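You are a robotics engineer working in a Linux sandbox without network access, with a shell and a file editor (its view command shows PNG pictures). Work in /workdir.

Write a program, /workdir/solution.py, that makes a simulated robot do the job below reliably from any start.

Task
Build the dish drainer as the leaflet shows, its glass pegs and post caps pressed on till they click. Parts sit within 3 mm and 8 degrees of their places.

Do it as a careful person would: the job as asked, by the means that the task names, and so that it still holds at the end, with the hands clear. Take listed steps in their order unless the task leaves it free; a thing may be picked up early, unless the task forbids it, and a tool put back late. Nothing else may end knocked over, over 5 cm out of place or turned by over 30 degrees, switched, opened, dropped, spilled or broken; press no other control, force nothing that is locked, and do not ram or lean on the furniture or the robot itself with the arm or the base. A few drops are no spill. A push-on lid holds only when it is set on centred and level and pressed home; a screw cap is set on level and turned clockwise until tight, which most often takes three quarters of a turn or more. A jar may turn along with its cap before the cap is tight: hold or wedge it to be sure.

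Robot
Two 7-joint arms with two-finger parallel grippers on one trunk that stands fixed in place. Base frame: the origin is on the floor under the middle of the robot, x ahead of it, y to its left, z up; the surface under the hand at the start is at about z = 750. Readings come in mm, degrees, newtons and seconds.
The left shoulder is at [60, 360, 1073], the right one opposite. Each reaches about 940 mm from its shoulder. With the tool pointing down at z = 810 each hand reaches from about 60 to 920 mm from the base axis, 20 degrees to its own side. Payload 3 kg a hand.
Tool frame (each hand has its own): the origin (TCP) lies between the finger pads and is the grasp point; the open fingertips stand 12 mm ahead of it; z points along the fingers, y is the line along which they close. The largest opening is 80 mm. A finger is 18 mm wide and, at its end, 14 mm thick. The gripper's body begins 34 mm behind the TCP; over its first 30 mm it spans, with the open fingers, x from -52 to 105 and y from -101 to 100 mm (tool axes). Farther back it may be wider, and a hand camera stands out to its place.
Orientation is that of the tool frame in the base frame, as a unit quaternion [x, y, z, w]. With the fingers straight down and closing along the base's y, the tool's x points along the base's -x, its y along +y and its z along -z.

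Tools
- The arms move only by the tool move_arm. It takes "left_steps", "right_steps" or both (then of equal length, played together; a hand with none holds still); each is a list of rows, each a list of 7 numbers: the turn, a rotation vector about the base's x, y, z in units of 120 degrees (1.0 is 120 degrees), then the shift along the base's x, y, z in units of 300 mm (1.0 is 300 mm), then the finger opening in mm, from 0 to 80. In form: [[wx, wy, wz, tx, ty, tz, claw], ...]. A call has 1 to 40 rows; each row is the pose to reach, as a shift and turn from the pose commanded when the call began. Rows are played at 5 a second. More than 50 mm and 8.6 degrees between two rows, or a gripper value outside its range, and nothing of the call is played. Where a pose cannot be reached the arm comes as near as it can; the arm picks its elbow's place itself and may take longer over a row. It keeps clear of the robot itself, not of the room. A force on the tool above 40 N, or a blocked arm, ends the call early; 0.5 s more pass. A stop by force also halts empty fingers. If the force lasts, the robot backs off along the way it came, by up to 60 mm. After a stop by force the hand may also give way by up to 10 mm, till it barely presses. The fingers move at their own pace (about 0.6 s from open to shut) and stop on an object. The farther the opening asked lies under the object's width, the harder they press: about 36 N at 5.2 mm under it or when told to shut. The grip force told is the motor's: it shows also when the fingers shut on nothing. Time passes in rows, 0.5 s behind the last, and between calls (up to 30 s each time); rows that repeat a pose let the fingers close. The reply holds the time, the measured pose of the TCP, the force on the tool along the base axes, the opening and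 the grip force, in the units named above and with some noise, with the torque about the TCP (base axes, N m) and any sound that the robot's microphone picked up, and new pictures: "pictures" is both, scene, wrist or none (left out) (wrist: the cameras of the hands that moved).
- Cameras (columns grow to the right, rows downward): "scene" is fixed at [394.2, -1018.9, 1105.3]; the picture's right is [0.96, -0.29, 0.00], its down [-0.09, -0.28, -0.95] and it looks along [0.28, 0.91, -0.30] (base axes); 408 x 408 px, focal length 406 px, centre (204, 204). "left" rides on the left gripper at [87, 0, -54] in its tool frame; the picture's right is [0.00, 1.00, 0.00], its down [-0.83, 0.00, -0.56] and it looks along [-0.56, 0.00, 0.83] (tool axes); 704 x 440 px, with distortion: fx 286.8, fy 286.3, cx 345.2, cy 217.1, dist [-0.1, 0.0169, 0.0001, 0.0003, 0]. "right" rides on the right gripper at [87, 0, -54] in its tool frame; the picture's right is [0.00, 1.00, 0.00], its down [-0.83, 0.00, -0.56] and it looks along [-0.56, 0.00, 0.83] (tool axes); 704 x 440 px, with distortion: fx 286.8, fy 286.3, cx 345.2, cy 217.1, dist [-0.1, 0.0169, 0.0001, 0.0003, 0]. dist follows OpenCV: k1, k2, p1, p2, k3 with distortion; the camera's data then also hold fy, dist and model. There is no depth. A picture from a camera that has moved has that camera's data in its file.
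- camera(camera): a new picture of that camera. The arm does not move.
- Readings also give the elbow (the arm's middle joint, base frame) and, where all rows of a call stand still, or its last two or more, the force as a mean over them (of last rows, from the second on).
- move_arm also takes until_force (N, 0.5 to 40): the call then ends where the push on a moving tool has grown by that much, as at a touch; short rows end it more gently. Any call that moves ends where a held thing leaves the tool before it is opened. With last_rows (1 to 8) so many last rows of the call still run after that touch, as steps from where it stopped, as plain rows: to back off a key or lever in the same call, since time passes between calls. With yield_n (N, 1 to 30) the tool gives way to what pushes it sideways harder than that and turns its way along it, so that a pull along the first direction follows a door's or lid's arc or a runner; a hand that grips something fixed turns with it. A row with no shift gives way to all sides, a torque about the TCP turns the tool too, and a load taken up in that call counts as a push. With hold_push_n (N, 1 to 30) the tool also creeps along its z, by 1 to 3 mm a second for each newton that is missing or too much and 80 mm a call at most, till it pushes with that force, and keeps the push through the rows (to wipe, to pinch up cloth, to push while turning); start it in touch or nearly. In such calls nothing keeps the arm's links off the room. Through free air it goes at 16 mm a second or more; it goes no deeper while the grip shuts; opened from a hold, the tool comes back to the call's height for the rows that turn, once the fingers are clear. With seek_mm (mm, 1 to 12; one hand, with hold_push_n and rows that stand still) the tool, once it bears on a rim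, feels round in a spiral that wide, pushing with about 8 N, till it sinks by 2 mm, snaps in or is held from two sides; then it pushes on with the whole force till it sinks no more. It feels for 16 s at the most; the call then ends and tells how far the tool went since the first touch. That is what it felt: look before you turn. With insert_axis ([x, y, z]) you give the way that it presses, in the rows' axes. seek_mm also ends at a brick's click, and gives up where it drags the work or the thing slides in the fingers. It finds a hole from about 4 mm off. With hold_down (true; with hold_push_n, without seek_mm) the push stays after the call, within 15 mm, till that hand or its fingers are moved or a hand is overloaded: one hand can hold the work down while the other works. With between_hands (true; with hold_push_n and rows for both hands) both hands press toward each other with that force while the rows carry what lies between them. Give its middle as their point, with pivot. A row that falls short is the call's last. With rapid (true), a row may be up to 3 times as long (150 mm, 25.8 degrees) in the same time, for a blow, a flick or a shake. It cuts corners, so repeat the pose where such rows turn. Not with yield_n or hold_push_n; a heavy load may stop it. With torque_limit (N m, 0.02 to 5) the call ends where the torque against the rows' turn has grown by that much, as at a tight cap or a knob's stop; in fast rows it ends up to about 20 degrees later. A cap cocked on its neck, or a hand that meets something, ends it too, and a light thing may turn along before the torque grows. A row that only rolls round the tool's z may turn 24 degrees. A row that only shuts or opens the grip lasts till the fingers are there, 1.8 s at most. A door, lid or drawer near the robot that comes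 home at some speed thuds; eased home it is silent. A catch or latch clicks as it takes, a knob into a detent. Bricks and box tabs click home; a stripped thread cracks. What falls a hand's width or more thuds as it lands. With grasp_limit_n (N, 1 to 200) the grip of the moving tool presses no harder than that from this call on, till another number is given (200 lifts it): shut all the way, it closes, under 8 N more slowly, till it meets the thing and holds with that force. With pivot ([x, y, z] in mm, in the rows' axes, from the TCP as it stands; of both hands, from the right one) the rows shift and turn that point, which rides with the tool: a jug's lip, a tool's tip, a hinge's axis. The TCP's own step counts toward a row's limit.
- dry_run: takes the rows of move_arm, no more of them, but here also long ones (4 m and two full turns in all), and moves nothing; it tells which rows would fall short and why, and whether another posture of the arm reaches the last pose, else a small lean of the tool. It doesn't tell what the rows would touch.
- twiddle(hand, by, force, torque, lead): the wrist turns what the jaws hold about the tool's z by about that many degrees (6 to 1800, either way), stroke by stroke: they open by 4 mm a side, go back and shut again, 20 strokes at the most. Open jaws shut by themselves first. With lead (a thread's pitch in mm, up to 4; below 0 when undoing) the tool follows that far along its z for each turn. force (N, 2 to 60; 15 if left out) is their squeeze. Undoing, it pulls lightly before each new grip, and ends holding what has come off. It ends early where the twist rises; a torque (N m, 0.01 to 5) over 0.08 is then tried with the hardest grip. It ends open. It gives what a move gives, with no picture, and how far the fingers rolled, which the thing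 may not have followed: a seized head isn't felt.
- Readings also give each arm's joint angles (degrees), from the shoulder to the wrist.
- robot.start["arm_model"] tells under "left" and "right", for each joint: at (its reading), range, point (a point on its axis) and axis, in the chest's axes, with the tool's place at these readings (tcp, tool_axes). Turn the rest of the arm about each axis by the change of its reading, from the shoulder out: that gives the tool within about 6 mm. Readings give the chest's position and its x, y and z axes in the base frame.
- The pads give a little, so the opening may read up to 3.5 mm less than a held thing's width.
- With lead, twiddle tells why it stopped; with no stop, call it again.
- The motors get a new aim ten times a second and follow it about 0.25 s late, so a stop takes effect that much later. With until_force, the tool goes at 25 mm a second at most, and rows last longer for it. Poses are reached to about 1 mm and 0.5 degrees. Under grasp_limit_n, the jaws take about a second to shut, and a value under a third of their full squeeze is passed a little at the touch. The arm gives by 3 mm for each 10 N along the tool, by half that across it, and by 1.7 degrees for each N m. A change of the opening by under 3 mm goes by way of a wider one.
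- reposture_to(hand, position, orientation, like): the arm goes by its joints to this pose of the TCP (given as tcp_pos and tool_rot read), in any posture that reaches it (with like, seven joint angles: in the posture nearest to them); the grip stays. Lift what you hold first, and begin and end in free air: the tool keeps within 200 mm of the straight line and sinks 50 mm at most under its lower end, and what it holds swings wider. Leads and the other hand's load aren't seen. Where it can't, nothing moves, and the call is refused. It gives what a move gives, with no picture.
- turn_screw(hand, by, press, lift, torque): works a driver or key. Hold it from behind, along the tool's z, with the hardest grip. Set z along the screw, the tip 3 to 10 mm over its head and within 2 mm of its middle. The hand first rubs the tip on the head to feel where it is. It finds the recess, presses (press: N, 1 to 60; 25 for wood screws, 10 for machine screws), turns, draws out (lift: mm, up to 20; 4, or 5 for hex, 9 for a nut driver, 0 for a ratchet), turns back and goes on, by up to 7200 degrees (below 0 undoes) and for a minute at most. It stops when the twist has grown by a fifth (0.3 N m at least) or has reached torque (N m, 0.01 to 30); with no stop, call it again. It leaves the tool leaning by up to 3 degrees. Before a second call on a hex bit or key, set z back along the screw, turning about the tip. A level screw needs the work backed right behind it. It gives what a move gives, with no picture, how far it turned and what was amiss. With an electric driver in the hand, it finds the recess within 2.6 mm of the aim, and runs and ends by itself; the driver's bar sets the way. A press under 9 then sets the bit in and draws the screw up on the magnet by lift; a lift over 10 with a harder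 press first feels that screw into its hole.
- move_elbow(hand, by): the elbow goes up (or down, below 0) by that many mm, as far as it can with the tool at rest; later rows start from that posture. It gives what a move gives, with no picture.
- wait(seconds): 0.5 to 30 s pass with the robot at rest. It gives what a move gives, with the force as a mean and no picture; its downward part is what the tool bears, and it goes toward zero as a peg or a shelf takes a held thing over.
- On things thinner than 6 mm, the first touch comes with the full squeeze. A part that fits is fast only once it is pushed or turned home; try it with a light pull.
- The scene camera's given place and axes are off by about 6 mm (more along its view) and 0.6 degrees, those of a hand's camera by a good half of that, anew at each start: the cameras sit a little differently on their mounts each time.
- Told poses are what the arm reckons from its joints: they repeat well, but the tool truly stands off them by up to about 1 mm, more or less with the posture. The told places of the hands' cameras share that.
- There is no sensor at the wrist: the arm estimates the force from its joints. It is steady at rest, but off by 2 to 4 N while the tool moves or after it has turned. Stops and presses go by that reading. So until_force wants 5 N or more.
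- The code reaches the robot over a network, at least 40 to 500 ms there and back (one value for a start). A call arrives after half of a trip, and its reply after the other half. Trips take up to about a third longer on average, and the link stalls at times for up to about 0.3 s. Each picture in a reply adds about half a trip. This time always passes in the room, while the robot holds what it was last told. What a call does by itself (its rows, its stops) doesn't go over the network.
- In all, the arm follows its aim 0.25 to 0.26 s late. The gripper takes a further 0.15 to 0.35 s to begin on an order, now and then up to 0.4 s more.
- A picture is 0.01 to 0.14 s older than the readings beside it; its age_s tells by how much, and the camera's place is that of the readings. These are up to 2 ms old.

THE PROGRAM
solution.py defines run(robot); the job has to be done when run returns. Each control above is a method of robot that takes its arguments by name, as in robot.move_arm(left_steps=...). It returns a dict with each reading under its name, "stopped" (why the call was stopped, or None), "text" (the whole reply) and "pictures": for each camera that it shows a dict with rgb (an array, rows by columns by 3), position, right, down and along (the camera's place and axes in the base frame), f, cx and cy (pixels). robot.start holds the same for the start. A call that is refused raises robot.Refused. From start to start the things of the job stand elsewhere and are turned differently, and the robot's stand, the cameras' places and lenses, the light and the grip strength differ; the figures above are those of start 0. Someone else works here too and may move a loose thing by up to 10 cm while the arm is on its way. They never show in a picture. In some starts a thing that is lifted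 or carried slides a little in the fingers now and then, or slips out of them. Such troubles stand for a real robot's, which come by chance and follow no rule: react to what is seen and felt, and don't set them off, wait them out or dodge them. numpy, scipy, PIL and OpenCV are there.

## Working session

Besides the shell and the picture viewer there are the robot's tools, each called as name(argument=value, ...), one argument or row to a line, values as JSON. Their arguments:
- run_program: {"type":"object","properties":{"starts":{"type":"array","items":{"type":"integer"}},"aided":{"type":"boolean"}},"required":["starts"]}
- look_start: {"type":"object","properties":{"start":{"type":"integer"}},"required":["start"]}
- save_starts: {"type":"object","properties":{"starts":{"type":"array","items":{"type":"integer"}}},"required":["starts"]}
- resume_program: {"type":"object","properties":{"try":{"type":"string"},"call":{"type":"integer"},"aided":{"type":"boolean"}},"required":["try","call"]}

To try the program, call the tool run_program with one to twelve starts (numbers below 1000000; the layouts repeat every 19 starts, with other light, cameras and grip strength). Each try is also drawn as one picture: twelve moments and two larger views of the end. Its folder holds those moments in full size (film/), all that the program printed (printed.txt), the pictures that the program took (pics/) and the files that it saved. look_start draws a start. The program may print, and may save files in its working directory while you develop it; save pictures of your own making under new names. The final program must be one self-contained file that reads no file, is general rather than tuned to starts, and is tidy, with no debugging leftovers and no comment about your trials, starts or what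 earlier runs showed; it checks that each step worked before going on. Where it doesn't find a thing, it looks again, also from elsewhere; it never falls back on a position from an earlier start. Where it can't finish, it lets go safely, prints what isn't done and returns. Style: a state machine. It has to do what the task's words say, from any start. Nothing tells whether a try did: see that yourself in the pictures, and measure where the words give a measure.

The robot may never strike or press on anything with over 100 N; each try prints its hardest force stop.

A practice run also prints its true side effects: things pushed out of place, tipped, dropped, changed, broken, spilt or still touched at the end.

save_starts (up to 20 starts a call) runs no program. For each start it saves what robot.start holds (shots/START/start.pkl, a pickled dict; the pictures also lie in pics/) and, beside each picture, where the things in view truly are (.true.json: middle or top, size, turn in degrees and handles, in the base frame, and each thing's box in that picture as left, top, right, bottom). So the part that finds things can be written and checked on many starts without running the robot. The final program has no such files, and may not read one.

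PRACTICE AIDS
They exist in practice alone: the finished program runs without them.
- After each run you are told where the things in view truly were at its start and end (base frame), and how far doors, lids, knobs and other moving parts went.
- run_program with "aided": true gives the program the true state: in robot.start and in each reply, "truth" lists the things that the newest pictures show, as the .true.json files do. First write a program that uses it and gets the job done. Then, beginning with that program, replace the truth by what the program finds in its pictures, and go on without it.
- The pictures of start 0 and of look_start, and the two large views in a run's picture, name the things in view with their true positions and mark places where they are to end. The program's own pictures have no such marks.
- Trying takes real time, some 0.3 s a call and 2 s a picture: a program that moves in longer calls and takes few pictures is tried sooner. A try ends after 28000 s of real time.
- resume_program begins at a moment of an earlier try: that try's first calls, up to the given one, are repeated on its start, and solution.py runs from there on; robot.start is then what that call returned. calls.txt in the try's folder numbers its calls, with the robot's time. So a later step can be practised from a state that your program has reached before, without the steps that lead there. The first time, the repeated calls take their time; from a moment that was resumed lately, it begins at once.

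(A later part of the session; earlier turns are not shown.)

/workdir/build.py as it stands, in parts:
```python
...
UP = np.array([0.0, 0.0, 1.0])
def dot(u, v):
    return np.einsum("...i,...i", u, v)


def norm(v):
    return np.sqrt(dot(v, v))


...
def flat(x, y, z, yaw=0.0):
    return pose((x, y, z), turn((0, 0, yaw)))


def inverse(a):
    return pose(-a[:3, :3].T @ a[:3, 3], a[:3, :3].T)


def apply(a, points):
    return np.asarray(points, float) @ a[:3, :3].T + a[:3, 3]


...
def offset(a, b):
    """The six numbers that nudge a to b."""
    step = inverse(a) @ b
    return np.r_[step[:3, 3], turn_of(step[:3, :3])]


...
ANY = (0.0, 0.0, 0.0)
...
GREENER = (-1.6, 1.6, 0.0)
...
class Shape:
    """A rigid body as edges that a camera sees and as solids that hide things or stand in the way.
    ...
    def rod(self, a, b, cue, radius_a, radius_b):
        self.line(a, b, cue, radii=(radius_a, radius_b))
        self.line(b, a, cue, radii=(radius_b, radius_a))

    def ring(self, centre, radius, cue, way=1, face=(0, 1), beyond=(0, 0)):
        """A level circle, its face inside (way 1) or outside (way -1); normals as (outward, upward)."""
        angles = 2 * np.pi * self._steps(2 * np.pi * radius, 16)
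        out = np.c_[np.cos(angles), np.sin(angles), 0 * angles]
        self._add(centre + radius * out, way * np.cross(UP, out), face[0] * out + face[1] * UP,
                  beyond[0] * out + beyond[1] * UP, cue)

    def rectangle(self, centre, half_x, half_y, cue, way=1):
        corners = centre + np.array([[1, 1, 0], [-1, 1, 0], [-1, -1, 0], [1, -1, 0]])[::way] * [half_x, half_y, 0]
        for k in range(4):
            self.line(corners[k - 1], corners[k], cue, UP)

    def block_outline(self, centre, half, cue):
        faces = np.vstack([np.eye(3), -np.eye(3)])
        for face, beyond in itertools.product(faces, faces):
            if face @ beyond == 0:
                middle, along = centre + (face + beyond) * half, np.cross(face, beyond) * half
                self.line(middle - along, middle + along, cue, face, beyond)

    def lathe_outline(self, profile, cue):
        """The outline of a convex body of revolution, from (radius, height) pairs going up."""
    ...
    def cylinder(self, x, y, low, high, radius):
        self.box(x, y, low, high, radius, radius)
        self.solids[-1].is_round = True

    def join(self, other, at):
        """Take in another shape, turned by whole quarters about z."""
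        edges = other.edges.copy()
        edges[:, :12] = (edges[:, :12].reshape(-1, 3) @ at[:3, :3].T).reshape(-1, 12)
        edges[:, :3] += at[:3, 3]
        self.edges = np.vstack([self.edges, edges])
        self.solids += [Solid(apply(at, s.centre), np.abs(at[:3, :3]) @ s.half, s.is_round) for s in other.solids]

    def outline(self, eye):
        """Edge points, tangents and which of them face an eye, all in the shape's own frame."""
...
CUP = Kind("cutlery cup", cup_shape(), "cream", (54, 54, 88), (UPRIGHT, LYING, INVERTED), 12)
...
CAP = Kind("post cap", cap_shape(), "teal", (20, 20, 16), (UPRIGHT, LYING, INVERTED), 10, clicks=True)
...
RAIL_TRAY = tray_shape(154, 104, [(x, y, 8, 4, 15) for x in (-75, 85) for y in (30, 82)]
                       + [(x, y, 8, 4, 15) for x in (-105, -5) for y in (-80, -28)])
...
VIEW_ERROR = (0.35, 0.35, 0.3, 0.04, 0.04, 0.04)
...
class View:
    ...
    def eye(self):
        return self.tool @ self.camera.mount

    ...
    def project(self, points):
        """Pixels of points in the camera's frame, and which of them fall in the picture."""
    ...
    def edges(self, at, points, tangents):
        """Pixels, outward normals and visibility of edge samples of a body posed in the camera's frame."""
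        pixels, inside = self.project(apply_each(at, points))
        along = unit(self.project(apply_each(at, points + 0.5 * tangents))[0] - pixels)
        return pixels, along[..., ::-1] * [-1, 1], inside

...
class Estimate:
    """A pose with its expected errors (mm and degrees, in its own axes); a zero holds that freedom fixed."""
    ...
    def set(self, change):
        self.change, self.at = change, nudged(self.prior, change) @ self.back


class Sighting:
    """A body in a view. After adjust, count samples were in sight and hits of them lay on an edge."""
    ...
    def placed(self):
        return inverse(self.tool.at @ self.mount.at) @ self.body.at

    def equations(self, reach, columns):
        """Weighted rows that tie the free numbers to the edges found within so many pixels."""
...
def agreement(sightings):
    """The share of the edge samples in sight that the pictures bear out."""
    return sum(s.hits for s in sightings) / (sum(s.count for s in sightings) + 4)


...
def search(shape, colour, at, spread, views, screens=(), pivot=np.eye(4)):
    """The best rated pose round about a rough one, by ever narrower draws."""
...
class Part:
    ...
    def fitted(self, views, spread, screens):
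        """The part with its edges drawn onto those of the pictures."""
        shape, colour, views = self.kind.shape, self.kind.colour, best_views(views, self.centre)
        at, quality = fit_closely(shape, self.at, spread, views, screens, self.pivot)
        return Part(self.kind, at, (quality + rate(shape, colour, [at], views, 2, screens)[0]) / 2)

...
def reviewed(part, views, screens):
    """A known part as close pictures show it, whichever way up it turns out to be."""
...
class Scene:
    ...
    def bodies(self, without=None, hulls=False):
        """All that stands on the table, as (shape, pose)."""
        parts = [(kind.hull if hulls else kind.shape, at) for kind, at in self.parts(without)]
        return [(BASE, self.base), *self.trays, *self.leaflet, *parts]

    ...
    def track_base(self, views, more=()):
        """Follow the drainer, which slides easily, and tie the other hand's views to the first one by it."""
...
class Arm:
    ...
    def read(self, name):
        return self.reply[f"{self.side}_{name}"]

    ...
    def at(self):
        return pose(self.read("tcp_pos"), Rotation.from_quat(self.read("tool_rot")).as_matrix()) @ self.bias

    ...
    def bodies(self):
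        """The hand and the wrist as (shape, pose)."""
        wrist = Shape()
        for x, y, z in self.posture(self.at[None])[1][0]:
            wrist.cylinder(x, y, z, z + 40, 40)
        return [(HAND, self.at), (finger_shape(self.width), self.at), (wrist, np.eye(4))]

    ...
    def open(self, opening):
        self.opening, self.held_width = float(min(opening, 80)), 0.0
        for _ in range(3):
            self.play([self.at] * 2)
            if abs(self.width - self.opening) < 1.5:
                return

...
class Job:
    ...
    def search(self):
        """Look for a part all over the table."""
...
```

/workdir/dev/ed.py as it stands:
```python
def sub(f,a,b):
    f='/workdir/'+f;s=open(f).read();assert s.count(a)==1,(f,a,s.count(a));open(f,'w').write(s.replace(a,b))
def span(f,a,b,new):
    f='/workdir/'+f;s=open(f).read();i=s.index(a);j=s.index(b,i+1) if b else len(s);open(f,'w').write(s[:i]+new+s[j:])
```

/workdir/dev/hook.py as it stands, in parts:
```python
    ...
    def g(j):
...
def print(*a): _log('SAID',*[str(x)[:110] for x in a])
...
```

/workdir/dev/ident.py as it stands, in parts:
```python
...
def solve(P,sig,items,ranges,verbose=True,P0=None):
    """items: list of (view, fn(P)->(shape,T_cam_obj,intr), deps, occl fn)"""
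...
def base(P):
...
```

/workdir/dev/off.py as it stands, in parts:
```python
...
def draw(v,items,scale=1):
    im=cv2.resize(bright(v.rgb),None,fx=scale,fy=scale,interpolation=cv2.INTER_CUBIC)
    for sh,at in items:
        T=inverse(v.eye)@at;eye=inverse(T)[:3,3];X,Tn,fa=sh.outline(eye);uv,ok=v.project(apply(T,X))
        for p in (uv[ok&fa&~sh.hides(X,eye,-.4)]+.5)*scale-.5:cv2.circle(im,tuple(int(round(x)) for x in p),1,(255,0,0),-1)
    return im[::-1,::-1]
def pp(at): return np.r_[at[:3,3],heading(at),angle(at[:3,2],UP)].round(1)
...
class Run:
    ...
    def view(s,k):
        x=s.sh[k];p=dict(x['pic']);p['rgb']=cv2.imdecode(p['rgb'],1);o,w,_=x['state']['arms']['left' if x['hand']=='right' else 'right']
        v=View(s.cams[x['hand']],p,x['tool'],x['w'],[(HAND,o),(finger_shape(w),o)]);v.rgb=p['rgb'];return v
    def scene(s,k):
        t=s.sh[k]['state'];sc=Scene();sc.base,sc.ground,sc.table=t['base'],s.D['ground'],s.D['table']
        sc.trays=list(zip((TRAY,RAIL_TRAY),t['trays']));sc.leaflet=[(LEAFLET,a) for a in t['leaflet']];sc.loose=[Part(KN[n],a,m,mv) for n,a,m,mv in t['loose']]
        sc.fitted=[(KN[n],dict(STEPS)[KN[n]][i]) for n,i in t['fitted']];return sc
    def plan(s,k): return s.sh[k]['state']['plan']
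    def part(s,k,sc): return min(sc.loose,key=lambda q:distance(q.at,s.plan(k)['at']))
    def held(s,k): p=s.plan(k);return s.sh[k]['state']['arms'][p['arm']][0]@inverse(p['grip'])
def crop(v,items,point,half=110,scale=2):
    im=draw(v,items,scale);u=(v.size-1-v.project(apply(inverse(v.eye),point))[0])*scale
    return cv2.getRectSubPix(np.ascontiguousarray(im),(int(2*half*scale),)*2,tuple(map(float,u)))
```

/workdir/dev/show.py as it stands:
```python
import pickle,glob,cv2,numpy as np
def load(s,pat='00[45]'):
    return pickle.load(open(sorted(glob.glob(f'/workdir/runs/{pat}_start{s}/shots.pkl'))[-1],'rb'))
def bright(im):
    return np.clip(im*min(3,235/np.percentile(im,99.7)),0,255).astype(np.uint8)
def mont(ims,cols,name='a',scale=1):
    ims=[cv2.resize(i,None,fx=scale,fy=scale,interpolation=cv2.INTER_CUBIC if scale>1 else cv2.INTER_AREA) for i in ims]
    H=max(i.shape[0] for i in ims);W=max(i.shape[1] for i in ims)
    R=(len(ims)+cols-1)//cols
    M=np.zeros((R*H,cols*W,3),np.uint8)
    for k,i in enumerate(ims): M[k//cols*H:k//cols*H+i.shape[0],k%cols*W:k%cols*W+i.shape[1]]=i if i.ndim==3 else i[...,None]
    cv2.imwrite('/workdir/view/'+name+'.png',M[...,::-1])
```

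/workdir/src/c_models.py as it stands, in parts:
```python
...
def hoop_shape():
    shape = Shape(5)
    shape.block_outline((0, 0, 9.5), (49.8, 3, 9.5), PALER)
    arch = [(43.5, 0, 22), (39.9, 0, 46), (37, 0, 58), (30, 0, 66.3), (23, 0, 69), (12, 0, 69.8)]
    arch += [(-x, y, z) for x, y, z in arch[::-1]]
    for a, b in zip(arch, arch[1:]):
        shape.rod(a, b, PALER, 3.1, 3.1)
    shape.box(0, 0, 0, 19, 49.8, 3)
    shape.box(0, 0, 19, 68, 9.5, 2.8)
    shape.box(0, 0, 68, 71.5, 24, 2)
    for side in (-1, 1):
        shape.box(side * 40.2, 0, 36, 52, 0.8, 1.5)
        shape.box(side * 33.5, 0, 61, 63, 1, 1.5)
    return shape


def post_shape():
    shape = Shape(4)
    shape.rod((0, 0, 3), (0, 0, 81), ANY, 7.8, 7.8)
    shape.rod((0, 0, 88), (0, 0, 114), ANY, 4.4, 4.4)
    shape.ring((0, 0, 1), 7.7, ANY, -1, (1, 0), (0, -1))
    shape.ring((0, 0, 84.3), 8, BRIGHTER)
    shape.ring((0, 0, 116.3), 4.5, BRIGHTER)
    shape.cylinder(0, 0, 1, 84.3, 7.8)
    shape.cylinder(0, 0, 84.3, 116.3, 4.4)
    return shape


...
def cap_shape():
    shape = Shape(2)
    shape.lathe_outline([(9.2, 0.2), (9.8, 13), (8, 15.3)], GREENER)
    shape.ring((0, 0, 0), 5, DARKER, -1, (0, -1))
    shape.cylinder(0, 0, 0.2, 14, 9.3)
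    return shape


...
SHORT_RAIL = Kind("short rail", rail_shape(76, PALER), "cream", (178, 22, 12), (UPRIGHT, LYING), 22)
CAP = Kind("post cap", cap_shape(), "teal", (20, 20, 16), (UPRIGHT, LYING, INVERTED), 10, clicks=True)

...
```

```bash
cd /workdir && cat > dev/sum.py <<'E'
import sys,glob,re
for d in sorted(glob.glob(f'/workdir/runs/{sys.argv[1]}_start*'),key=lambda d:int(d.split('start')[1])):
    s=d.split('start')[1]
    if sys.argv[2:] and s not in sys.argv[2:]:continue
    out=[];pic=0
    for n,l in enumerate(open(d+'/log.txt'),1):
        if m:=re.search(r'#\d+-(\d+)',l):pic=m[1]
        if l.startswith('SAID') and 'Not done' not in l or 'Error' in l:
            t=re.sub(r'SAID |Setback: |the |plate |glass |corner |cutlery |stopped in row \d+ |force on tool passed its limit at |\(readings.*|; .*','',l.strip())
            t=re.sub(r'force on tool passed its limit at \d+.*','force',t)[:50]
            if out and out[-1][1]==t:out[-1][2]+=1
            else:out.append([f'L{n}#{pic}',t,1])
    print(s+':',' | '.join(f'{a} {t}'+(f' x{c}' if c>1 else '') for a,t,c in out))
E
python dev/sum.py 013
```

```text
0: L10#14 hoop stopped 16 mm above its seat | L13#16 hoop stopped 12 mm above its seat | L16#18 hoop stopped 13 mm above its seat | L19#20 hoop stopped 12 mm above its seat | L22#22 hoop stopped 13 mm above its seat | L25#24 hoop stopped 12 mm above its seat x2 | L31#28 hoop stopped 13 mm above its seat x2 | L60#48 left arm fell short x2 | L110#91 one end of short rail missed its post | L112#92 drainer is not where it was | L113#92 row 1 steps farther than a row can
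1: L33#30 left arm fell short x2 | L59#49 post does not sit in its place | L63#53 right arm fell short x11
2: L30#30 peg stopped 12 mm above its seat | L43#36 left arm fell short | L84#72 a short rail lies otherwise than it seemed | L87#74 row 1 steps farther than a row can x11
3: L15#18 hoop stopped 15 mm above its seat | L18#20 hoop stopped 13 mm above its seat | L21#22 hoop stopped 15 mm above its seat | L24#24 hoop stopped 13 mm above its seat | L27#26 hoop stopped 14 mm above its seat | L48#40 left arm fell short | L53#43 peg stopped 13 mm above its seat x2 | L59#47 peg stopped 14 mm above its seat | L65#49 right arm fell short | L74#54 left arm fell short | L90#66 post slipped out of fingers | L94#72 row 1 steps farther than a row can x2
4: L93#84 right arm fell short | L96#86 drainer is not where it was | L97#86 row 1 steps farther than a row can x2 | L99#86 left arm fell short x2 | L101#86 -29.044258756003266 is not a number from -5 to 5 | L103#86 (left hand): force | L104#86 no clear way x6
5: L33#30 left arm fell short x2 | L69#57 post stopped 39 mm above its seat | L73#59 (left hand): force x11
6: L46#40 left arm fell short | L73#61 post does not sit in its place | L76#63 a post lies otherwise than it seemed | L78#65 no post is at hand | L80#67 row 1 steps farther than a row can x10
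8: L30#30 peg stopped 12 mm above its seat | L36#32 left arm fell short x2 | L49#39 a cup is not where it was seen | L55#46 cup slipped out of fingers | L60#52 a cup lies otherwise than it seemed | L63#54 a cup is not where it was seen | L66#59 row 1 steps farther than a row can x7
11: L4#9 cup: fingers shut to 49.8 mm | L9#13 a post cap lies otherwise than it seemed | L16#20 hoop stopped 12 mm above its seat x2 | L22#24 hoop stopped 13 mm above its seat | L53#46 left arm fell short x2 | L67#55 drainer is not where it was | L68#55 row 1 steps farther than a row can x6
12: L6#11 long rail: fingers shut to 29.7 mm | L25#30 hoop stopped 11 mm above its seat | L28#32 hoop stopped 12 mm above its seat x2 | L52#48 left arm fell short x2 | L71#61 drainer is not where it was | L72#61 left arm fell short | L73#61 9.730092148581967 is not a number from -5 to 5 | L74#61 row 1 steps farther than a row can x5
```

```bash
cd /workdir && cat > dev/tr.py <<'E'
import sys,re
# print trace lines with large error, with context
run,s=sys.argv[1:3];n=int(sys.argv[3]) if sys.argv[3:] else 3
L=open(f'/workdir/runs/{run}_start{s}/trace.txt').read().split('\n');last=-9
def short(l): return re.sub(r'(\d)\.\d+',r'\1',l).replace('-0 ','0 ')[:150]
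for i,l in enumerate(L):
    m=re.search(r'err \[(.*?)\] \[(.*?)\]',l)
    if m and 'until' not in l and 'hold' not in l and (max(abs(float(x)) for x in m[1].split())>5 or max(abs(float(x)) for x in m[2].split())>2.5):
        if i-last>1:print(s,'  ',short(L[i-1]))
        print(s,'* ',short(l));last=i;n-=1
        if not n:break
E
for s in 1 2 3 4 6 8 11 12; do python dev/tr.py 013 $s 3; done; python -c "
import pickle;print(pickle.load(open('shots/5/start.pkl','rb'))['arm_model']['left']['range'])"
```

```text
1    323 release l 2 [552 77 823] err [0 0 0] [0 0 -0] F [0 0 -0] w 20 q (16 27 13 123 -10 32 -128)  
1 *  324 release l 5 [552 77 865] err [0 1 -7] [0 0 -0] F [0 0 -1] w 20 q (15 23 14 123 -9 35 -129)  
1    387 release l 2 [519 68 824] err [0 0 0] [0 0 0] F [0 0 0] w 20 q (32 24 0 128 -1 29 18)  
1 *  388 release l 5 [519 68 865] err [0 0 -6] [0 0 -0] F [-1 0 0] w 20 q (32 19 0 128 -1 33 18)  
2    309 release l 2 [774 -35 825] err [0 0 0] [0 0 -0] F [-1 0 0] w 21 q (16 66 19 56 -6 50 -49)  
2 *  311 release l 5 [774 -35 866] err [0 0 -5] [0 0 0] F [0 0 -1] w 21 q (16 62 20 57 -6 52 -49)  
2    353 release l 2 [740 -42 824] err [0 0 0] [0 0 -0] F [1 0 0] w 21 q (21 68 20 49 -20 66 -129)  
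2 *  354 release l 5 [740 -42 865] err [-1 0 -6] [0 0 -0] F [3 0 -1] w 21 q (20 64 21 51 -20 68 -129)  
2    738 inspect l 2 [505 124 837] err [0 0 -0] [0 0 -0] F [0 -1 0] w 80 q (25 24 10 122 -34 57 -30) {'pictures': 'wrist'} 
2 *  738 inspect l 14 [510 360 1010] err [-4 -235 -172] [23 23 -88] F [0 -1 0] w 80 q (25 24 10 122 -34 57 -30)  
3    402 release l 2 [579 19 823] err [0 0 0] [0 0 -0] F [2 0 -2] w 20 q (20 34 13 111 -12 36 -84)  
3 *  404 release l 5 [579 19 864] err [0 0 -9] [0 0 0] F [2 -1 -3] w 20 q (20 30 14 112 -11 39 -85)  
3    513 release r 2 [578 22 824] err [0 0 0] [0 0 0] F [0 -1 -0] w 20 q (36 36 1 106 0 38 -34)  
3 *  515 release r 5 [578 22 866] err [0 0 -8] [0 0 -0] F [0 -1 -1] w 20 q (35 32 1 107 0 41 -34)  
3    574 release l 2 [610 26 823] err [0 0 -0] [0 0 -0] F [1 0 2] w 20 q (34 36 -2 105 3 39 40)  
3 *  576 release l 5 [610 26 864] err [0 0 -6] [0 0 0] F [1 0 -1] w 20 q (34 32 -3 106 2 43 40)  
4    340 release l 2 [466 29 824] err [0 0 0] [0 0 0] F [0 -1 0] w 20 q (14 23 24 132 -20 28 57)  
4 *  342 release l 5 [466 29 865] err [0 1 -5] [0 0 -0] F [-1 -1 -2] w 20 q (12 18 26 133 -16 32 54)  
4    380 release l 2 [498 23 823] err [0 0 0] [0 0 0] F [0 0 1] w 20 q (17 26 19 126 -16 30 8)  
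4 *  382 release l 5 [498 23 865] err [0 0 -5] [0 0 0] F [0 0 -0] w 20 q (15 21 22 127 -13 34 5)  
4    917 release r 2 [709 22 882] err [0 0 1] [0 0 0] F [0 0 0] w 28 q (28 56 5 58 -3 73 12)  ((heard pop))
4 *  919 release r 4 [709 22 914] err [-2 -2 -14] [0 0 -0] F [0 0 -0] w 28 q (27 55 5 58 -3 75 12)  
6    475 release l 2 [666 -12 823] err [0 0 -0] [0 0 -0] F [1 0 0] w 21 q (21 47 13 86 -13 48 -82)  
6 *  477 release l 5 [666 -12 865] err [0 0 -7] [0 0 -0] F [1 0 -0] w 21 q (21 44 13 87 -12 50 -82)  
6    711 search l 2 [719 120 988] err [0 0 -0] [0 0 0] F [-2 2 -1] w 80 q (21 52 -6 49 11 100 16) {'pictures': 'wrist'} 
6 *  711 search l 5 [720 330 987] err [0 -209 0] [0 0 0] F [-2 2 -1] w 80 q (21 52 -6 49 11 100 16)  
6    712 recover l 1 [720 120 988] err [0 0 0] [0 0 0] F [-2 2 -1] w 80 q (21 52 -6 49 11 100 16)  
6 *  712 recover l 1 [720 120 988] err [0 0 0] [0 -18 -0] F [-2 2 -1] w 80 q (21 52 -6 49 11 100 16)  
8    309 release l 2 [784 135 824] err [0 0 -0] [0 0 0] F [0 0 -0] w 21 q (12 56 8 69 -8 55 -89)  
8 *  310 release l 4 [783 135 863] err [0 0 -9] [0 0 -0] F [0 0 -1] w 21 q (11 53 9 70 -8 57 -89)  
8    358 release l 2 [750 129 823] err [0 0 0] [0 0 0] F [0 0 0] w 21 q (11 50 10 80 -10 51 -131)  
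8 *  359 release l 5 [750 129 865] err [0 0 -8] [0 0 -0] F [0 0 -0] w 21 q (10 47 11 81 -10 54 -131)  
8    418 grasp l 5 [848 440 851] err [0 0 -0] [0 0 -0] F [0 1 -1] w 53 q (3 60 -15 59 16 58 -12)  
8 *  420 carry l 13 [755 198 859] err [22 54 18] [0 2 6] F [0 0 1] w 0 q (16 39 -9 95 16 35 -23)  ((stopped in row 11 (left hand) the held thing left the t
11    488 release l 2 [646 40 823] err [0 0 0] [0 0 -0] F [0 0 -0] w 20 q (13 41 17 99 -16 43 -80)  
11 *  489 release l 5 [646 40 865] err [-1 0 -8] [0 0 0] F [0 1 0] w 20 q (12 37 18 100 -15 46 -81)  
11    536 release l 2 [644 74 824] err [0 0 0] [0 0 -0] F [0 1 -0] w 20 q (25 37 1 104 -1 39 -92)  
11 *  538 release l 5 [644 74 865] err [-1 0 -9] [0 0 0] F [0 0 0] w 20 q (24 33 2 104 -1 42 -92)  
11    598 align l 2 [765 72 995] err [0 0 0] [0 0 -0] F [-2 0 1] w 52 q (27 45 -8 62 6 73 19) {'pictures': 'wrist'} 
11 *  598 carry l 25 [710 59 859] err [54 13 135] [33 15 126] F [-2 0 1] w 52 q (27 45 -8 62 6 73 19)  
12    591 release l 2 [588 40 824] err [0 0 0] [0 0 -0] F [2 0 0] w 20 q (19 33 12 112 -12 36 -96)  
12 *  593 release l 5 [588 40 866] err [-1 0 -7] [0 0 -0] F [1 -1 -1] w 20 q (18 29 14 112 -10 40 -97)  
12    646 release l 2 [589 74 824] err [0 0 0] [0 0 -0] F [-1 0 1] w 20 q (16 31 12 116 -11 34 -55)  
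12 *  648 release l 5 [589 74 865] err [-1 0 -6] [0 0 -0] F [-2 0 -0] w 20 q (15 27 13 116 -9 38 -56)  
12    773 align l 2 [596 256 997] err [0 0 -0] [0 0 0] F [2 0 2] w 8 q (28 5 -18 124 2 51 10) {'pictures': 'wrist'} 
12 *  776 align l 9 [719 256 967] err [-10 0 0] [0 0 0] F [4 0 1] w 8 q (20 42 -19 67 14 95 2)  
[[-164.0, 164.0], [-99.0, 99.0], [-164.0, 164.0], [6.0, 174.0], [-164.0, 164.0], [-33.0, 179.0], [-209.0, 119.0]]
```

```bash
cd /workdir/runs && grep -v SAID 013_start0/log.txt | sed -n '2,27p' | cut -c1-220; echo;  grep -v SAID 013_start3/log.txt | sed -n '12,26p' | cut -c1-220
```

```text
choose  t36 1s  == plate hoop right 3.58 [662.2 196.3 794.5] -> [762.6 -49.6 760.0] seat lean 15 15
inspect #8-9 t76 1s (0.71 [0.8 0.6 0.3 0.0 0.0 -0.1])
align #10-10 t91 0s (0.84 [0.2 -0.1 0.1] 0.82 [-1.5 1.2 3.4]) base (0.83) [0.3 -0.6 -0.0 -0.1]
insert  t96 0s (True [0.2 -0.8 0.6 -0.1 0.0 0.0] )
verify #11-11 t101 0s (0.63 [0.3 0.1 -0.0 -0.1 -0.2 0.2]) base (0.82) [-0.4 -0.3 0.3 0.0]
choose  t101 0s  == plate hoop right 4.98 [617.1 196.7 794.6] -> [729.7 -48.4 760.4] seat lean 0 0
inspect #12-13 t107 1s (0.77 [0.5 0.4 -0.1 0.0 0.0 0.1])
align #14-14 t121 0s (0.82 [0.1 0.3 0.0] 0.87 [-6.4 6.4 8.3]) base (0.83) [0.2 0.8 -0.2 -0.0]
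insert  t125 0s (True [-0.3 -0.5 15.6 -0.3 -0.1 0.2] )
align #15-16 t137 1s (0.80 [0.1 0.3 0.0] 0.73 [-4.3 7.0 7.9] 0.60 [0.1 0.7 -0.0] 0.82 [-0.0 4.0 -1.4]) base (0.83 0.78) [0.0 -0.0 -0.1 0.0]
insert  t145 0s (True [-0.0 -0.1 12.4 -0.1 -0.2 0.6] )
align #17-18 t156 1s (0.77 [0.2 -0.2 0.1] 0.86 [1.0 -1.0 0.6] 0.82 [-0.0 0.2 0.0] 0.86 [-0.0 -0.1 -0.2]) base (0.81 0.80) [0.1 -0.2 0.1 -0.0]
insert  t162 0s (True [0.4 0.5 12.7 0.1 -0.5 0.2] )
align #19-20 t175 1s (0.79 [0.2 -0.3 0.1] 0.77 [-9.9 6.9 11.4] 0.85 [-0.1 0.1 0.0] 0.80 [-0.4 0.5 0.1]) base (0.83 0.78) [-0.1 0.2 -0.2 -0.0]
insert  t182 0s (True [0.3 -0.7 12.4 -0.2 -0.1 0.4] )
align #21-22 t193 1s (0.83 [0.2 -0.3 0.1] 0.78 [0.9 -1.0 -0.4] 0.83 [-0.2 -0.3 -0.0] 0.85 [-0.4 -0.5 0.1]) base (0.82 0.79) [0.1 -0.1 -0.0 -0.0]
insert  t198 0s (True [0.7 0.5 12.7 0.2 -0.4 0.1] )
align #23-24 t211 1s (0.78 [0.4 -0.2 0.1] 0.83 [0.6 -3.0 1.2] 0.83 [0.1 0.3 0.0] 0.81 [0.6 0.4 -0.7]) base (0.83 0.84) [-0.1 -0.1 0.1 0.0]
insert  t216 0s (True [-0.1 -0.1 12.1 0.1 0.1 -0.1] )
align #25-26 t228 1s (0.83 [0.2 -0.3 0.1] 0.84 [4.1 -1.2 -4.0] 0.86 [-0.2 -0.0 -0.0] 0.80 [-0.5 -0.1 0.0]) base (0.83 0.78) [-0.1 0.1 -0.1 0.0]
insert  t231 0s (True [0.3 0.4 12.0 0.1 -0.1 0.3] )
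align #27-28 t244 1s (0.82 [0.4 -0.3 0.1] 0.82 [0.0 -1.3 1.3] 0.85 [0.3 -0.0 0.1] 0.84 [0.6 -0.1 -0.2]) base (0.83 0.80) [0.0 0.1 -0.0 0.0]
insert  t249 0s (True [0.3 -0.6 12.9 0.1 -0.5 -0.0] )
align #29-30 t262 1s (0.81 [0.2 -0.3 0.1] 0.80 [-0.5 -2.0 1.7] 0.85 [0.2 0.2 0.0] 0.84 [0.5 0.2 -0.6]) base (0.81 0.79) [0.0 -0.2 -0.0 0.0]
insert  t270 0s (True [0.2 0.8 12.6 0.2 -0.5 0.1] )
align #31-32 t281 1s (0.79 [0.0 -0.3 -0.0] 0.84 [2.8 -1.2 -3.0] 0.79 [-0.2 0.0 -0.1] 0.83 [-0.2 0.2 -0.5]) base (0.83 0.77) [0.0 0.2 -0.1 -0.0]

choose  t151 0s  == plate hoop right 5.59 [591.0 236.4 794.4] -> [719.2 5.7 760.5] seat lean 15 15
inspect #16-17 t158 1s (0.68 [1.8 -0.2 0.6 0.0 0.0 -0.0])
align #18-18 t172 0s (0.80 [-0.3 -0.1 -0.0] 0.74 [2.1 -5.7 -0.5]) base (0.77) [0.2 0.0 -0.0 0.0]
insert  t176 0s (True [-0.3 -0.5 15.4 0.1 -0.2 0.4] )
align #19-20 t189 1s (0.81 [-0.3 -0.0 -0.1] 0.79 [-7.4 1.3 6.5] 0.53 [-0.4 0.1 -0.1] 0.83 [-0.9 7.4 -7.5]) base (0.77 0.78) [0.1 0.1 0.1 -0.0]
insert  t196 0s (True [0.0 0.1 13.2 0.1 -0.3 0.0] )
align #21-22 t209 1s (0.81 [0.1 0.1 0.0] 0.80 [-2.3 0.3 -0.6] 0.84 [-0.1 0.2 -0.0] 0.79 [-1.0 -1.5 -0.8]) base (0.77 0.83) [-0.0 0.0 -0.2 0.0]
insert  t217 0s (True [-0.6 -0.9 14.7 -0.3 0.1 -0.0] )
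align #23-24 t231 1s (0.85 [0.1 0.1 0.0] 0.83 [-2.1 3.2 -12.6] 0.86 [0.1 0.1 0.0] 0.85 [0.2 -0.1 -0.3]) base (0.77 0.81) [-0.1 0.1 0.1 0.0]
insert  t235 0s (True [0.7 -0.4 13.1 -0.2 -0.1 0.1] )
align #25-26 t248 1s (0.77 [-0.0 0.2 0.0] 0.76 [-1.1 0.4 -2.4] 0.82 [-0.1 0.1 -0.2] 0.78 [-0.6 -1.4 -1.3]) base (0.79 0.84) [-0.0 -0.2 -0.1 -0.0]
insert  t253 0s (True [0.2 0.1 13.7 0.2 -0.3 -0.0] )
align #27-28 t265 1s (0.79 [-0.0 0.1 0.0] 0.83 [-3.1 2.5 -11.7] 0.83 [0.4 0.3 0.1] 0.84 [-0.3 -1.5 -1.1]) base (0.79 0.79) [-0.1 0.1 0.1 0.0]
insert  t271 0s (True [-0.1 0.0 0.1 0.2 0.0 0.0] )
verify #29-29 t276 0s (0.60 [-0.6 -0.3 -0.6 -0.4 0.4 -0.2]) base (0.80) [-0.1 -0.0 -0.1 -0.0]
```

```bash
cd /workdir/runs && sed -n '68,93p' 013_start4/log.txt | cut -c1-210; grep -E '^9(0[5-9]|1[0-9])' 013_start4/trace.txt | cut -c1-135; sed -n '47,66p' 013_start8/log.txt | cut -c1-170;  sed -n '1,9p' 013_start12/log.txt | cut -c1-400; sed -n '2,12p' 013_start11/log.txt | cut -c1-170
```

```text
align #59-60 t664 1s (0.92 [-0.0 0.2 0.1] 0.92 [5.1 0.7 0.4] 0.82 [0.7 0.3 0.2] 0.72 [-12.3 0.3 0.2]) base (0.67 0.55) [-1.2 -0.9 1.0 0.0]
insert #61-61 t677 0s (0.92 [0.0 0.0 0.1] True [-0.9 0.1 -0.5 0.2 -0.1 -0.2] )
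verify #62-62 t684 0s (0.60 [-0.0 -0.8 -0.5 0.2 0.2 -0.4])
choose  t684 0s  == long rail right 1.31 [538.8 -253.7 772.3] -> [576.5 45.7 845.3] seat lean 0 0
inspect #63-64 t691 1s (0.82 [-0.0 -0.1 -0.5 -0.0 -0.0 0.0])
align #65-66 t721 2s (0.90 [0.0 0.3 0.2] 0.92 [3.4 0.5 0.5] 0.88 [-0.2 0.2 0.1] 0.91 [-0.6 0.1 0.2]) base (0.76 0.52) [-0.1 0.0 -0.0 0.0]
insert #67-67 t734 0s (0.92 [0.0 0.0 0.0] True [-0.6 -0.1 -0.7 0.1 0.0 -0.0] )
verify #68-68 t740 0s (0.67 [0.0 -0.3 0.2 0.7 -0.2 0.3]) base (0.68) [0.2 -0.0 -0.3 -0.1]
choose  t740 0s  == short rail right 1.19 [474.1 -362.9 772.3] -> [691.1 -54.6 857.0] seat lean 0 0
inspect #69-70 t748 1s (0.83 [-0.3 -0.1 -0.4 -0.0 0.0 -0.0])
align #71-72 t777 1s (0.86 [0.0 0.2 0.0] 0.85 [-0.8 0.1 0.4] 0.78 [-0.0 -0.4 -0.3] 0.80 [-0.0 -0.2 -0.9]) base (0.62 0.65) [-0.3 -0.1 1.1 0.2]
insert #73-73 t786 0s (0.92 [0.0 0.0 -0.4] True [-0.2 0.6 -0.5 -0.3 0.4 0.0] )
verify #74-74 t792 0s (0.76 [-0.5 0.1 -1.0 0.3 0.2 -0.1]) base (0.52) [-0.4 0.2 0.2 0.1]
choose  t792 0s  == short rail right 0.87 [497.7 -472.6 756.2] -> [432.8 -3.7 858.2] seat lean 0 0
inspect #75-76 t807 1s (0.81 [-0.2 -0.2 -0.3 -0.0 0.1 -0.0])
align #77-78 t845 2s (0.91 [-0.2 -0.4 -0.3] 0.91 [-1.9 -0.0 -0.3] 0.90 [-0.2 -0.7 -0.1] 0.91 [-0.8 -1.1 0.3]) base (0.71 0.58) [1.2 -0.2 -0.2 -0.1]
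insert #79-79 t858 0s (0.92 [-0.0 0.0 -0.2] True [-0.3 -0.1 -0.8 -0.1 0.4 -0.1] )
verify #80-80 t864 0s (0.73 [-0.0 -0.1 -0.3 1.0 -0.9 0.2]) base (0.61) [-0.1 -0.0 0.1 -0.0]
choose  t864 2s  == post cap right 0.86 [609.6 -294.1 767.0] -> [705.6 20.4 870.0] seat lean 0 0
inspect #81-82 t876 2s (0.68 [0.2 0.2 -0.4 0.0 0.0 -0.0])
align #83-84 t902 1s (0.68 [-0.2 -0.0 0.0] 0.89 [5.2 -4.7 -2.0] 0.57 [-0.0 -0.2 0.0] 0.86 [2.9 -2.7 -8.3]) base (0.70 0.65) [-0.6 -0.2 0.1 0.0]
insert  t911 0s (True [0.7 0.5 3.2 -0.0 -0.2 0.1] )
   ! right 915.10 snap  (709.20 22.60 882.40) 20.00
press  t915 0s ((15 [-0.5 2.2 2.3] ) (22 [-0.2 3.4 1.6] snap))
   ! right 917.50 pop  (709.40 22.60 883.50) 28.00
SAID Setback: the right arm fell short
906.00 insert r 2 [707.1 20.7 894.2] err [0.2 -0.4 -0.2] [-0.1 -0.1 0.0] F [1.8 2.9 0.1] w 20.00 q (28 56 5 58 -3 75 13)  
907.20 insert r 2 [707.2 20.7 893.9] err [-0.5 1.2 0.1] [-0.1 0.0 0.0] F [2.1 2.1 -0.2] w 20.00 q (28 56 5 57 -3 76 13)  
908.40 insert r 2 [707.0 21.3 893.9] err [0.1 -0.6 1.0] [0.5 0.1 -0.0] F [2.3 2.0 -0.3] w 20.00 q (27 55 5 58 -3 75 12)  
909.60 insert r 2 [707.1 20.8 894.2] err [-0.0 -0.2 -0.9] [-0.4 -0.0 0.0] F [1.8 2.1 -0.7] w 20.00 q (28 56 5 57 -3 75 13)  
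911.50 insert r 5 [707.1 20.9 874.9] err [0.8 -0.3 9.2] [-0.2 -0.1 0.1] F [0.8 -0.2 1.4] w 20.00 q (28 56 5 58 -3 75 12) {'until_force'
913.30 press r 5 [707.9 20.7 884.1] err [0.7 1.8 -0.9] [0.6 -0.4 0.1] F [-0.5 -0.6 14.4] w 20.00 q (28 56 5 58 -3 74 12) {'hold_push_n'
915.10 press r 5 [708.6 22.5 883.2] err [1.1 0.4 -0.7] [-0.1 -0.4 -0.1] F [-0.5 -0.3 21.9] w 20.00 q (28 56 5 58 -3 73 12) {'hold_push_
917.50 release r 2 [709.7 22.9 882.5] err [0.2 0.0 1.1] [0.0 0.0 0.0] F [0.4 -0.2 0.9] w 28.00 q (28 56 5 58 -3 73 12)  ((heard pop))
919.10 release r 4 [709.9 22.9 914.1] err [-2.4 -2.0 -14.8] [-0.1 0.7 -0.0] F [0.0 0.0 -0.3] w 28.00 q (27 55 5 58 -3 75 12)  
inspect #38-39 t368 1s (0.85 [0.0 -1.6 0.7 -1.3 0.2 4.4])
choose  t368 6s  == cutlery cup left 10.64 [854.1 465.8 772.5] -> [485.5 239.4 777.0] DOWN lean 18 11
SAID Setback: a cutlery cup is not where it was seen
inspect #40-41 t381 1s (0.23 [30.8 -4.1 75.6 21.3 -136.9 -16.4])
look_round #42-44 t393 6s  ( cup (842 441 797) 11 0.84) missing (0 0 0 0 0 0 0) base (0.92 0.77 0.88) [1.3 0.4 -0.0 -0.0]
choose  t393 4s  == cutlery cup left 2.32 [842.5 440.5 796.6] -> [754.9 198.2 759.7] seat lean 4 15
inspect #45-46 t407 2s (0.83 [0.5 0.1 0.2 0.1 -0.1 -0.1])
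   ! left 420.70 None stopped in row 11 (left hand): the held thing left the tool; the commanded pose is now the measured one (777.10 252.50 878.60) 0.00
SAID Setback: the cutlery cup slipped out of the fingers
look_round #47-50 t435 7s  ( cup (851 421 776) 90 0.87) missing (0 0 0 0 0 0 0) base (0.82 0.77 0.83 0.90) [-0.1 0.1 -0.1 -0.1]
choose  t435 7s  == cutlery cup left 10.96 [851.3 420.7 775.5] -> [476.9 263.0 777.0] DOWN lean 0 0
inspect #51-52 t455 2s (0.63 [-0.3 -2.5 -1.1 -1.7 0.2 -1.2])
choose  t476 0s  == cutlery cup left 8.90 [515.0 285.0 777.0] -> [754.9 198.1 759.5] seat lean 45 45
SAID Setback: a cutlery cup lies otherwise than it seemed
inspect #53-54 t487 2s (0.55 [8.5 -7.2 7.6 1.5 0.7 0.1])
choose  t487 3s  == cutlery cup left 10.22 [517.0 296.6 768.7] -> [507.5 59.0 777.0] DOWN lean 1 0
SAID Setback: a cutlery cup is not where it was seen
inspect #55-56 t496 2s (0.40 [-0.3 13.5 102.9 -0.0 -175.9 10.7])
look_round #57-59 t508 1s  missing (0 0 1 0 0 0 0)
SAID Setback: row 1 steps farther than a row can; nothing moved
survey #0-7 t38 30s  (rail (628 -113 772) 0 0.90) (rail (605 -60 772) 0 0.87) (rail (599 -308 762) 3 0.90) (rail (479 -245 764) 3 0.82) ( cup (600 629 776) 90 0.70) ( cap (794 36 758) 0 0.87) ( cap (778 -6 758) 0 0.84) ( cap (841 -252 758) 0 0.81) ( cap (431 -34 758) 0 0.78) missing (0 0 0 0 0 0 0)
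choose  t38 3s  == cutlery cup left 7.51 [599.9 629.4 776.5] -> [484.5 263.1 777.0] DOWN lean 0 0
inspect #8-9 t80 2s (0.60 [0.2 -2.6 -0.3 -2.1 -0.3 0.1])
choose  t107 2s  == long rail right 1.45 [605.0 -60.5 772.1] -> [567.5 -412.5 750.0] DOWN lean 0 0
inspect #10-11 t122 1s (0.84 [1.3 0.1 0.5 -0.0 0.1 -0.0])
SAID Setback: long rail: the fingers shut to 29.7 mm
inspect #12-13 t138 1s (0.84 [-0.1 0.0 -0.0 -0.0 -0.0 -0.0])
choose  t167 4s  == post cap left 1.72 [793.7 36.4 758.0] -> [582.5 615.0 750.0] DOWN lean 15 15
inspect #14-15 t186 2s (0.66 [-1.5 -1.7 2.9 -11.1 3.7 -37.0])
choose  t34 3s  == cutlery cup left 7.48 [868.2 360.3 793.6] -> [507.5 231.5 777.0] DOWN lean 20 15
inspect #8-9 t73 1s (0.82 [1.5 0.2 0.6 -0.3 -0.2 -0.2])
SAID Setback: cutlery cup: the fingers shut to 49.8 mm
inspect #10-11 t93 1s (0.81 [-0.3 0.1 -0.2 -0.1 0.6 0.1])
choose  t116 3s  == long rail right 1.45 [655.5 -60.4 771.4] -> [620.0 -412.5 750.0] DOWN lean 0 0
inspect #12-13 t136 1s (0.84 [-0.5 0.0 0.6 0.0 -0.1 0.1])
choose  t158 6s  == post cap left 1.48 [827.1 133.4 757.5] -> [665.0 615.0 750.0] DOWN lean 15 15
SAID Setback: a post cap lies otherwise than it seemed
inspect #14-15 t181 2s (0.75 [-2.7 -2.9 3.5 -18.5 12.2 -15.9])
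choose  t181 8s  == post cap left 2.50 [826.4 132.7 760.4] -> [500.0 52.5 750.0] DOWN lean 26 45
inspect #16-17 t198 2s (0.72 [0.3 0.5 0.5 1.0 -2.3 0.6])
```

```bash
cd /workdir/dev && cat > t.py <<'E'
from off import *
ims=[]
R=Run('013_start4')
sc=R.scene(81);p=R.part(81,sc);ims.append(crop(R.view(81),[(CAP.shape,R.plan(83)['at'])],p.centre,36,4))
for k in (83,84):h=R.held(k);ims.append(crop(R.view(k),[(CAP.shape,h)],h[:3,3]+8*UP,48,3))
for k in (85,86):g=R.plan(k)['at'];ims.append(crop(R.view(k),[],g[:3,3],72,2));print(R.sh[k]['tag'],g[:3,3])
R=Run('013_start12')
for k in (14,15):sc=R.scene(k);p=R.part(k,sc);ims.append(crop(R.view(k),[(CAP.shape,p.at)]*(k==14),p.centre,36,4))
R=Run('013_start11')
for k in (14,):sc=R.scene(k);p=R.part(k,sc);ims.append(crop(R.view(k),[],p.centre,36,4))
mont(ims,4)
E
python t.py
```

```text
inspect [708.25  22.01 871.88]
inspect [708.25  22.01 871.88]
```

View /workdir/view/a.png

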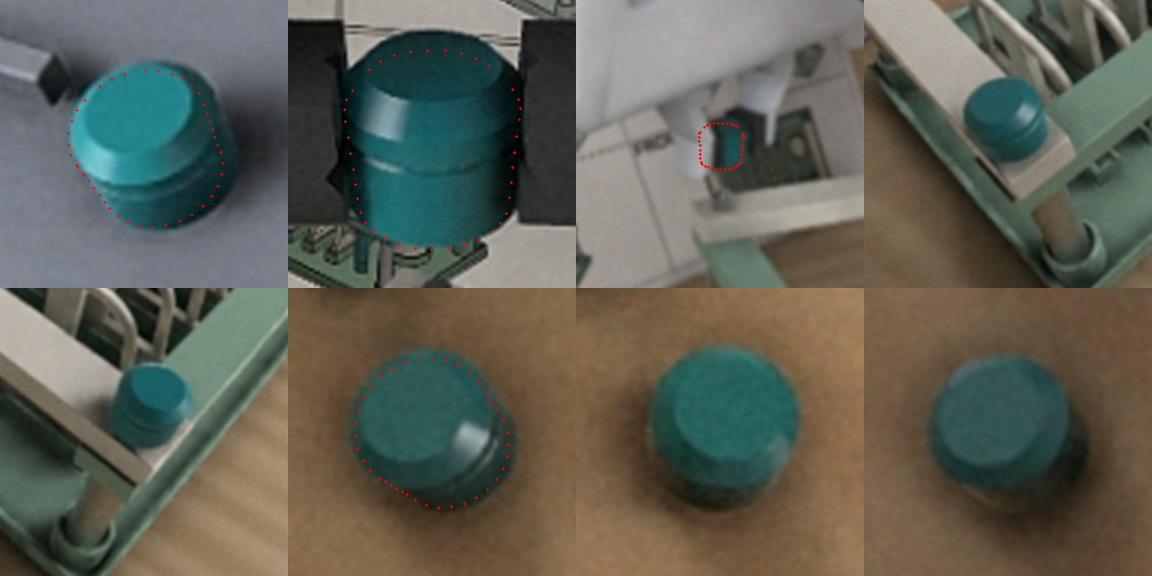

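```bash
cd /workdir/dev && cat > idl.py <<'E'
from off import *
def ident(make,p0,inst,reaches=(6,5,4,4,3,3,2,2,2)):
    """inst: list of (Estimate, views, screens)"""
    p=np.array(p0,float);tools={}
    for reach in reaches:
        sh=make(p);ss=[Sighting(v,sh,b,scr,tools.setdefault(v,Estimate(v.tool,VIEW_ERROR))) for b,vs,scr in inst for v in vs]
        es=list(dict.fromkeys(e for s in ss for e in (s.body,s.tool)));col={k:n for n,k in enumerate((e,k) for e in es for k in e.free)}
        n=len(col);st=np.r_[[e.spread[k]**-2 for e,k in col],np.ones(len(p))*.2];M=np.diag(st);V=-st*np.r_[[e.change[k] for e,k in col],p-p0]
        for s in ss:
            rec={};fe=s.view.find_edges
            def spy(px,nr,c,r):rec['px'],rec['n']=px,nr;w,g=fe(px,nr,c,r);rec['w']=w;return w,g
            s.view.find_edges=spy;rows,way=s.equations(reach,col);del s.view.find_edges
            if not len(way):continue
            wt=way/np.where(rec['w']==0,1,rec['w']);at=s.placed();eye=inverse(at)[:3,3];P=lambda q:s.view.project(apply(at,make(q).outline(eye)[0]))[0]
            P0=P(p);idx=[np.argmin(norm(P0-x)) for x in rec['px']]
            J=np.array([dot((P(p+1e-4*e)-P0)[idx],rec['n'])/1e-4*wt for e in np.eye(len(p))]).T
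            A=np.c_[rows,J];M+=A.T@A;V+=A.T@way
        d=np.linalg.solve(M,V);p+=d[n:]
        for e in es:e.set(e.change+[d[col[e,k]] if e.spread[k] else 0 for k in range(6)])
    print(p,np.sqrt(np.diag(np.linalg.inv(M)))[n:],np.array([agreement([s]) for s in ss]))
    return p
E
cat > t.py <<'E'
from idl import *
def make(p):
    s=Shape(2);s.lathe_outline([(p[0],0.3),(p[1],p[2]),(p[3],p[4])],ANY);s.ring((0,0,p[4]),p[3],ANY);return s
inst=[]
for n,ks,z in (('4',(81,82),758),('12',(14,15),750),('11',(14,15,16,17),750)):
    R=Run('013_start'+n);sc=R.scene(ks[0]);p=R.part(ks[0],sc);inst.append((Estimate(flat(*p.at[:2,3],z),(3,3,.5,0,0,0)),[R.view(k) for k in ks],()))
R=Run('013_start4');inst.append((Estimate(R.held(83),(1,1,.7,0,0,0)),[R.view(83)],()))
p=ident(make,[10,10.6,15.5,7.7,18.5],inst)
print([b.change[:3] for b,_,_ in inst])
ims=[crop(v,[(make(p),b.at)],b.at[:3,3]+9*UP,48,3) for b,vs,_ in inst for v in vs[:1]]
R=Run('013_start8')
for k in (51,53):sc=R.scene(k);q=R.part(k,sc);ims.append(crop(R.view(k),[(CUP.shape,q.at)],q.centre,144,1))
R=Run('013_start12')
for k in (8,9):sc=R.scene(k);q=R.part(k,sc);ims.append(crop(R.view(k),[(CUP.shape,q.at)],q.centre,144,1))
mont(ims,4)
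E
python t.py
```

```text
[10.27 10.35 14.05  7.48 17.18] [0.1  0.09 0.33 0.06 0.24] [0.93 0.89 0.84 0.83 0.89 0.82 0.86 0.88 0.94]
[array([ 1.3 , -0.67, -0.02]), array([-0.41, -0.31, -0.04]), array([ 0.04,  0.3 , -0.12]), array([0.16, 0.66, 0.36])]
```

View /workdir/view/a.png

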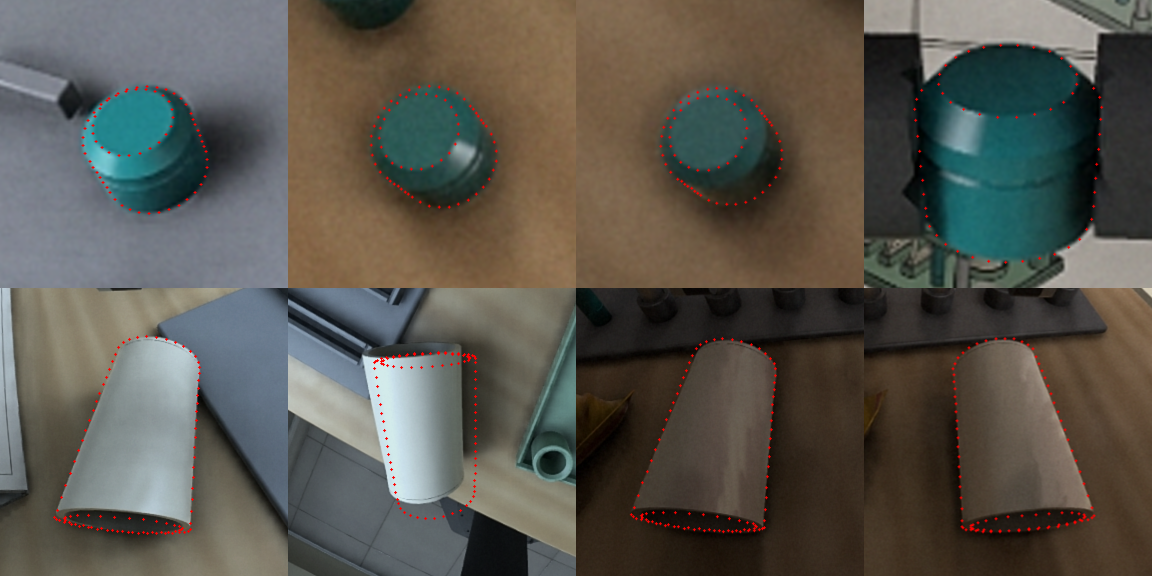

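```bash
cd /workdir/dev && python - <<'E'
from ed import *
f='src/c_models.py'
sub(f,'''    shape.lathe_outline([(9.2, 0.2), (9.8, 13), (8, 15.3)], GREENER)
''','''    shape.lathe_outline([(10.3, 0.3), (10.35, 14), (7.5, 17.2)], GREENER)
    shape.ring((0, 0, 17.2), 7.5, ANY)
''')
sub(f,"shape.cylinder(0, 0, 0.2, 14, 9.3)","shape.cylinder(0, 0, 0.2, 14, 10.3)\n    shape.cylinder(0, 0, 14, 17.2, 7.5)")
sub(f,'"teal", (20, 20, 16)','"teal", (21, 21, 17)')
sub(f,'''    shape = Shape(5)
    shape.lathe_outline([(24, 1.5), (27.7, 88)], ANY)
''','''    shape = Shape(4)
    shape.rod((0, 0, 1.5), (0, 0, 88), ANY, 24, 27.7)
    shape.spacing = 8
    shape.lathe_outline([(24, 1.5), (27.7, 88)], ANY)
''')
E
cat > t.py <<'E'
from off import *
R=Run('013_start4');sc=R.scene(85);p=R.part(85,sc);vs=[R.view(85),R.view(86)]
print(sc.track_base(vs),sc.quality)
q=p.fitted(vs,(2,2,3,5,5,0),sc.bodies(p));print(q.merit,pp(inverse(sc.base)@q.at))
k,s=[x for x in sc.fitted if x[0] is SHORT_RAIL][0];sc.fitted=[x for x in sc.fitted if x[1] is not s];r=Part(k,sc.base@s).fitted(vs,(2,2,2,2,1,1),sc.bodies());print(r.merit,pp(inverse(sc.base)@r.at),pp(inverse(r.at)@q.at))
print(offset(R.plan(83)['grip'],R.plan(85)['grip']),R.plan(83)['grip'][:3,3])
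for n,ks in (('8',(51,52)),('8',(53,54)),('8',(40,41)),('12',(8,9))):
    R=Run('013_start'+n);sc=R.scene(ks[0]);p=R.part(ks[0],sc);q=reviewed(p,[R.view(k) for k in ks],sc.bodies(p));print(q.merit,q.centre,q.tilt)
E
python t.py; grep -i -n "pop\b" ../runs/013*/log.txt | cut -c1-120
```

```text
True [np.float64(0.5250764089255509), np.float64(0.48407689175341334)]
0.4241106134687389 [-135.1  -77.2  121.8  134.6    3.2]
0.8238357762088807 [-131.6    0.8  107.    89.2    0.2] [-78.1   2.4  14.6  45.4   3.2]
[ -0.73   0.01  -0.97   0.07   0.01 165.  ] [-0.18 -0.68 13.75]
0.725057402444498 [849.98 418.   773.22] 89.13523804463756
0.5865469655892301 [516.95 296.6  769.19] 91.16546386987571
0.26785659815451457 [838.34 461.63 749.63] 89.99999999999999
0.6679729794970366 [599.82 628.99 775.12] 87.88019693434785
../runs/013_start3/log.txt:51:   ! right 441.30 pop  (579.40 20.50 851.60) 12.80
../runs/013_start4/log.txt:92:   ! right 917.50 pop  (709.40 22.60 883.50) 28.00
```

```bash
cd /workdir/dev && cat > t.py <<'E'
from off import *
R=Run('013_start12');sc=R.scene(12)
sh=Shape(3)
for s in RAIL_TRAY.solids[1:]:sh.block_outline(s.centre,s.half,ANY)
g=Shape(2);g.rectangle((0,0,0),9,30,ANY);g.edges[:,6:9]=0
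print(R.plan(12)['grasp'][:3,3],pp(sc.trays[1][1]),apply(inverse(sc.trays[1][1]),R.plan(12)['grasp'][:3,3]))
mont([draw(R.view(10),[(sh,sc.trays[1][1]),sc.trays[1],(g,R.plan(12)['grasp'])],1.5)],1)
E
python t.py
```

```text
[696.32 -60.41 779.3 ] [ 599.7 -142.8  750.     0.1    0. ] [96.86 82.16 29.3 ]
```

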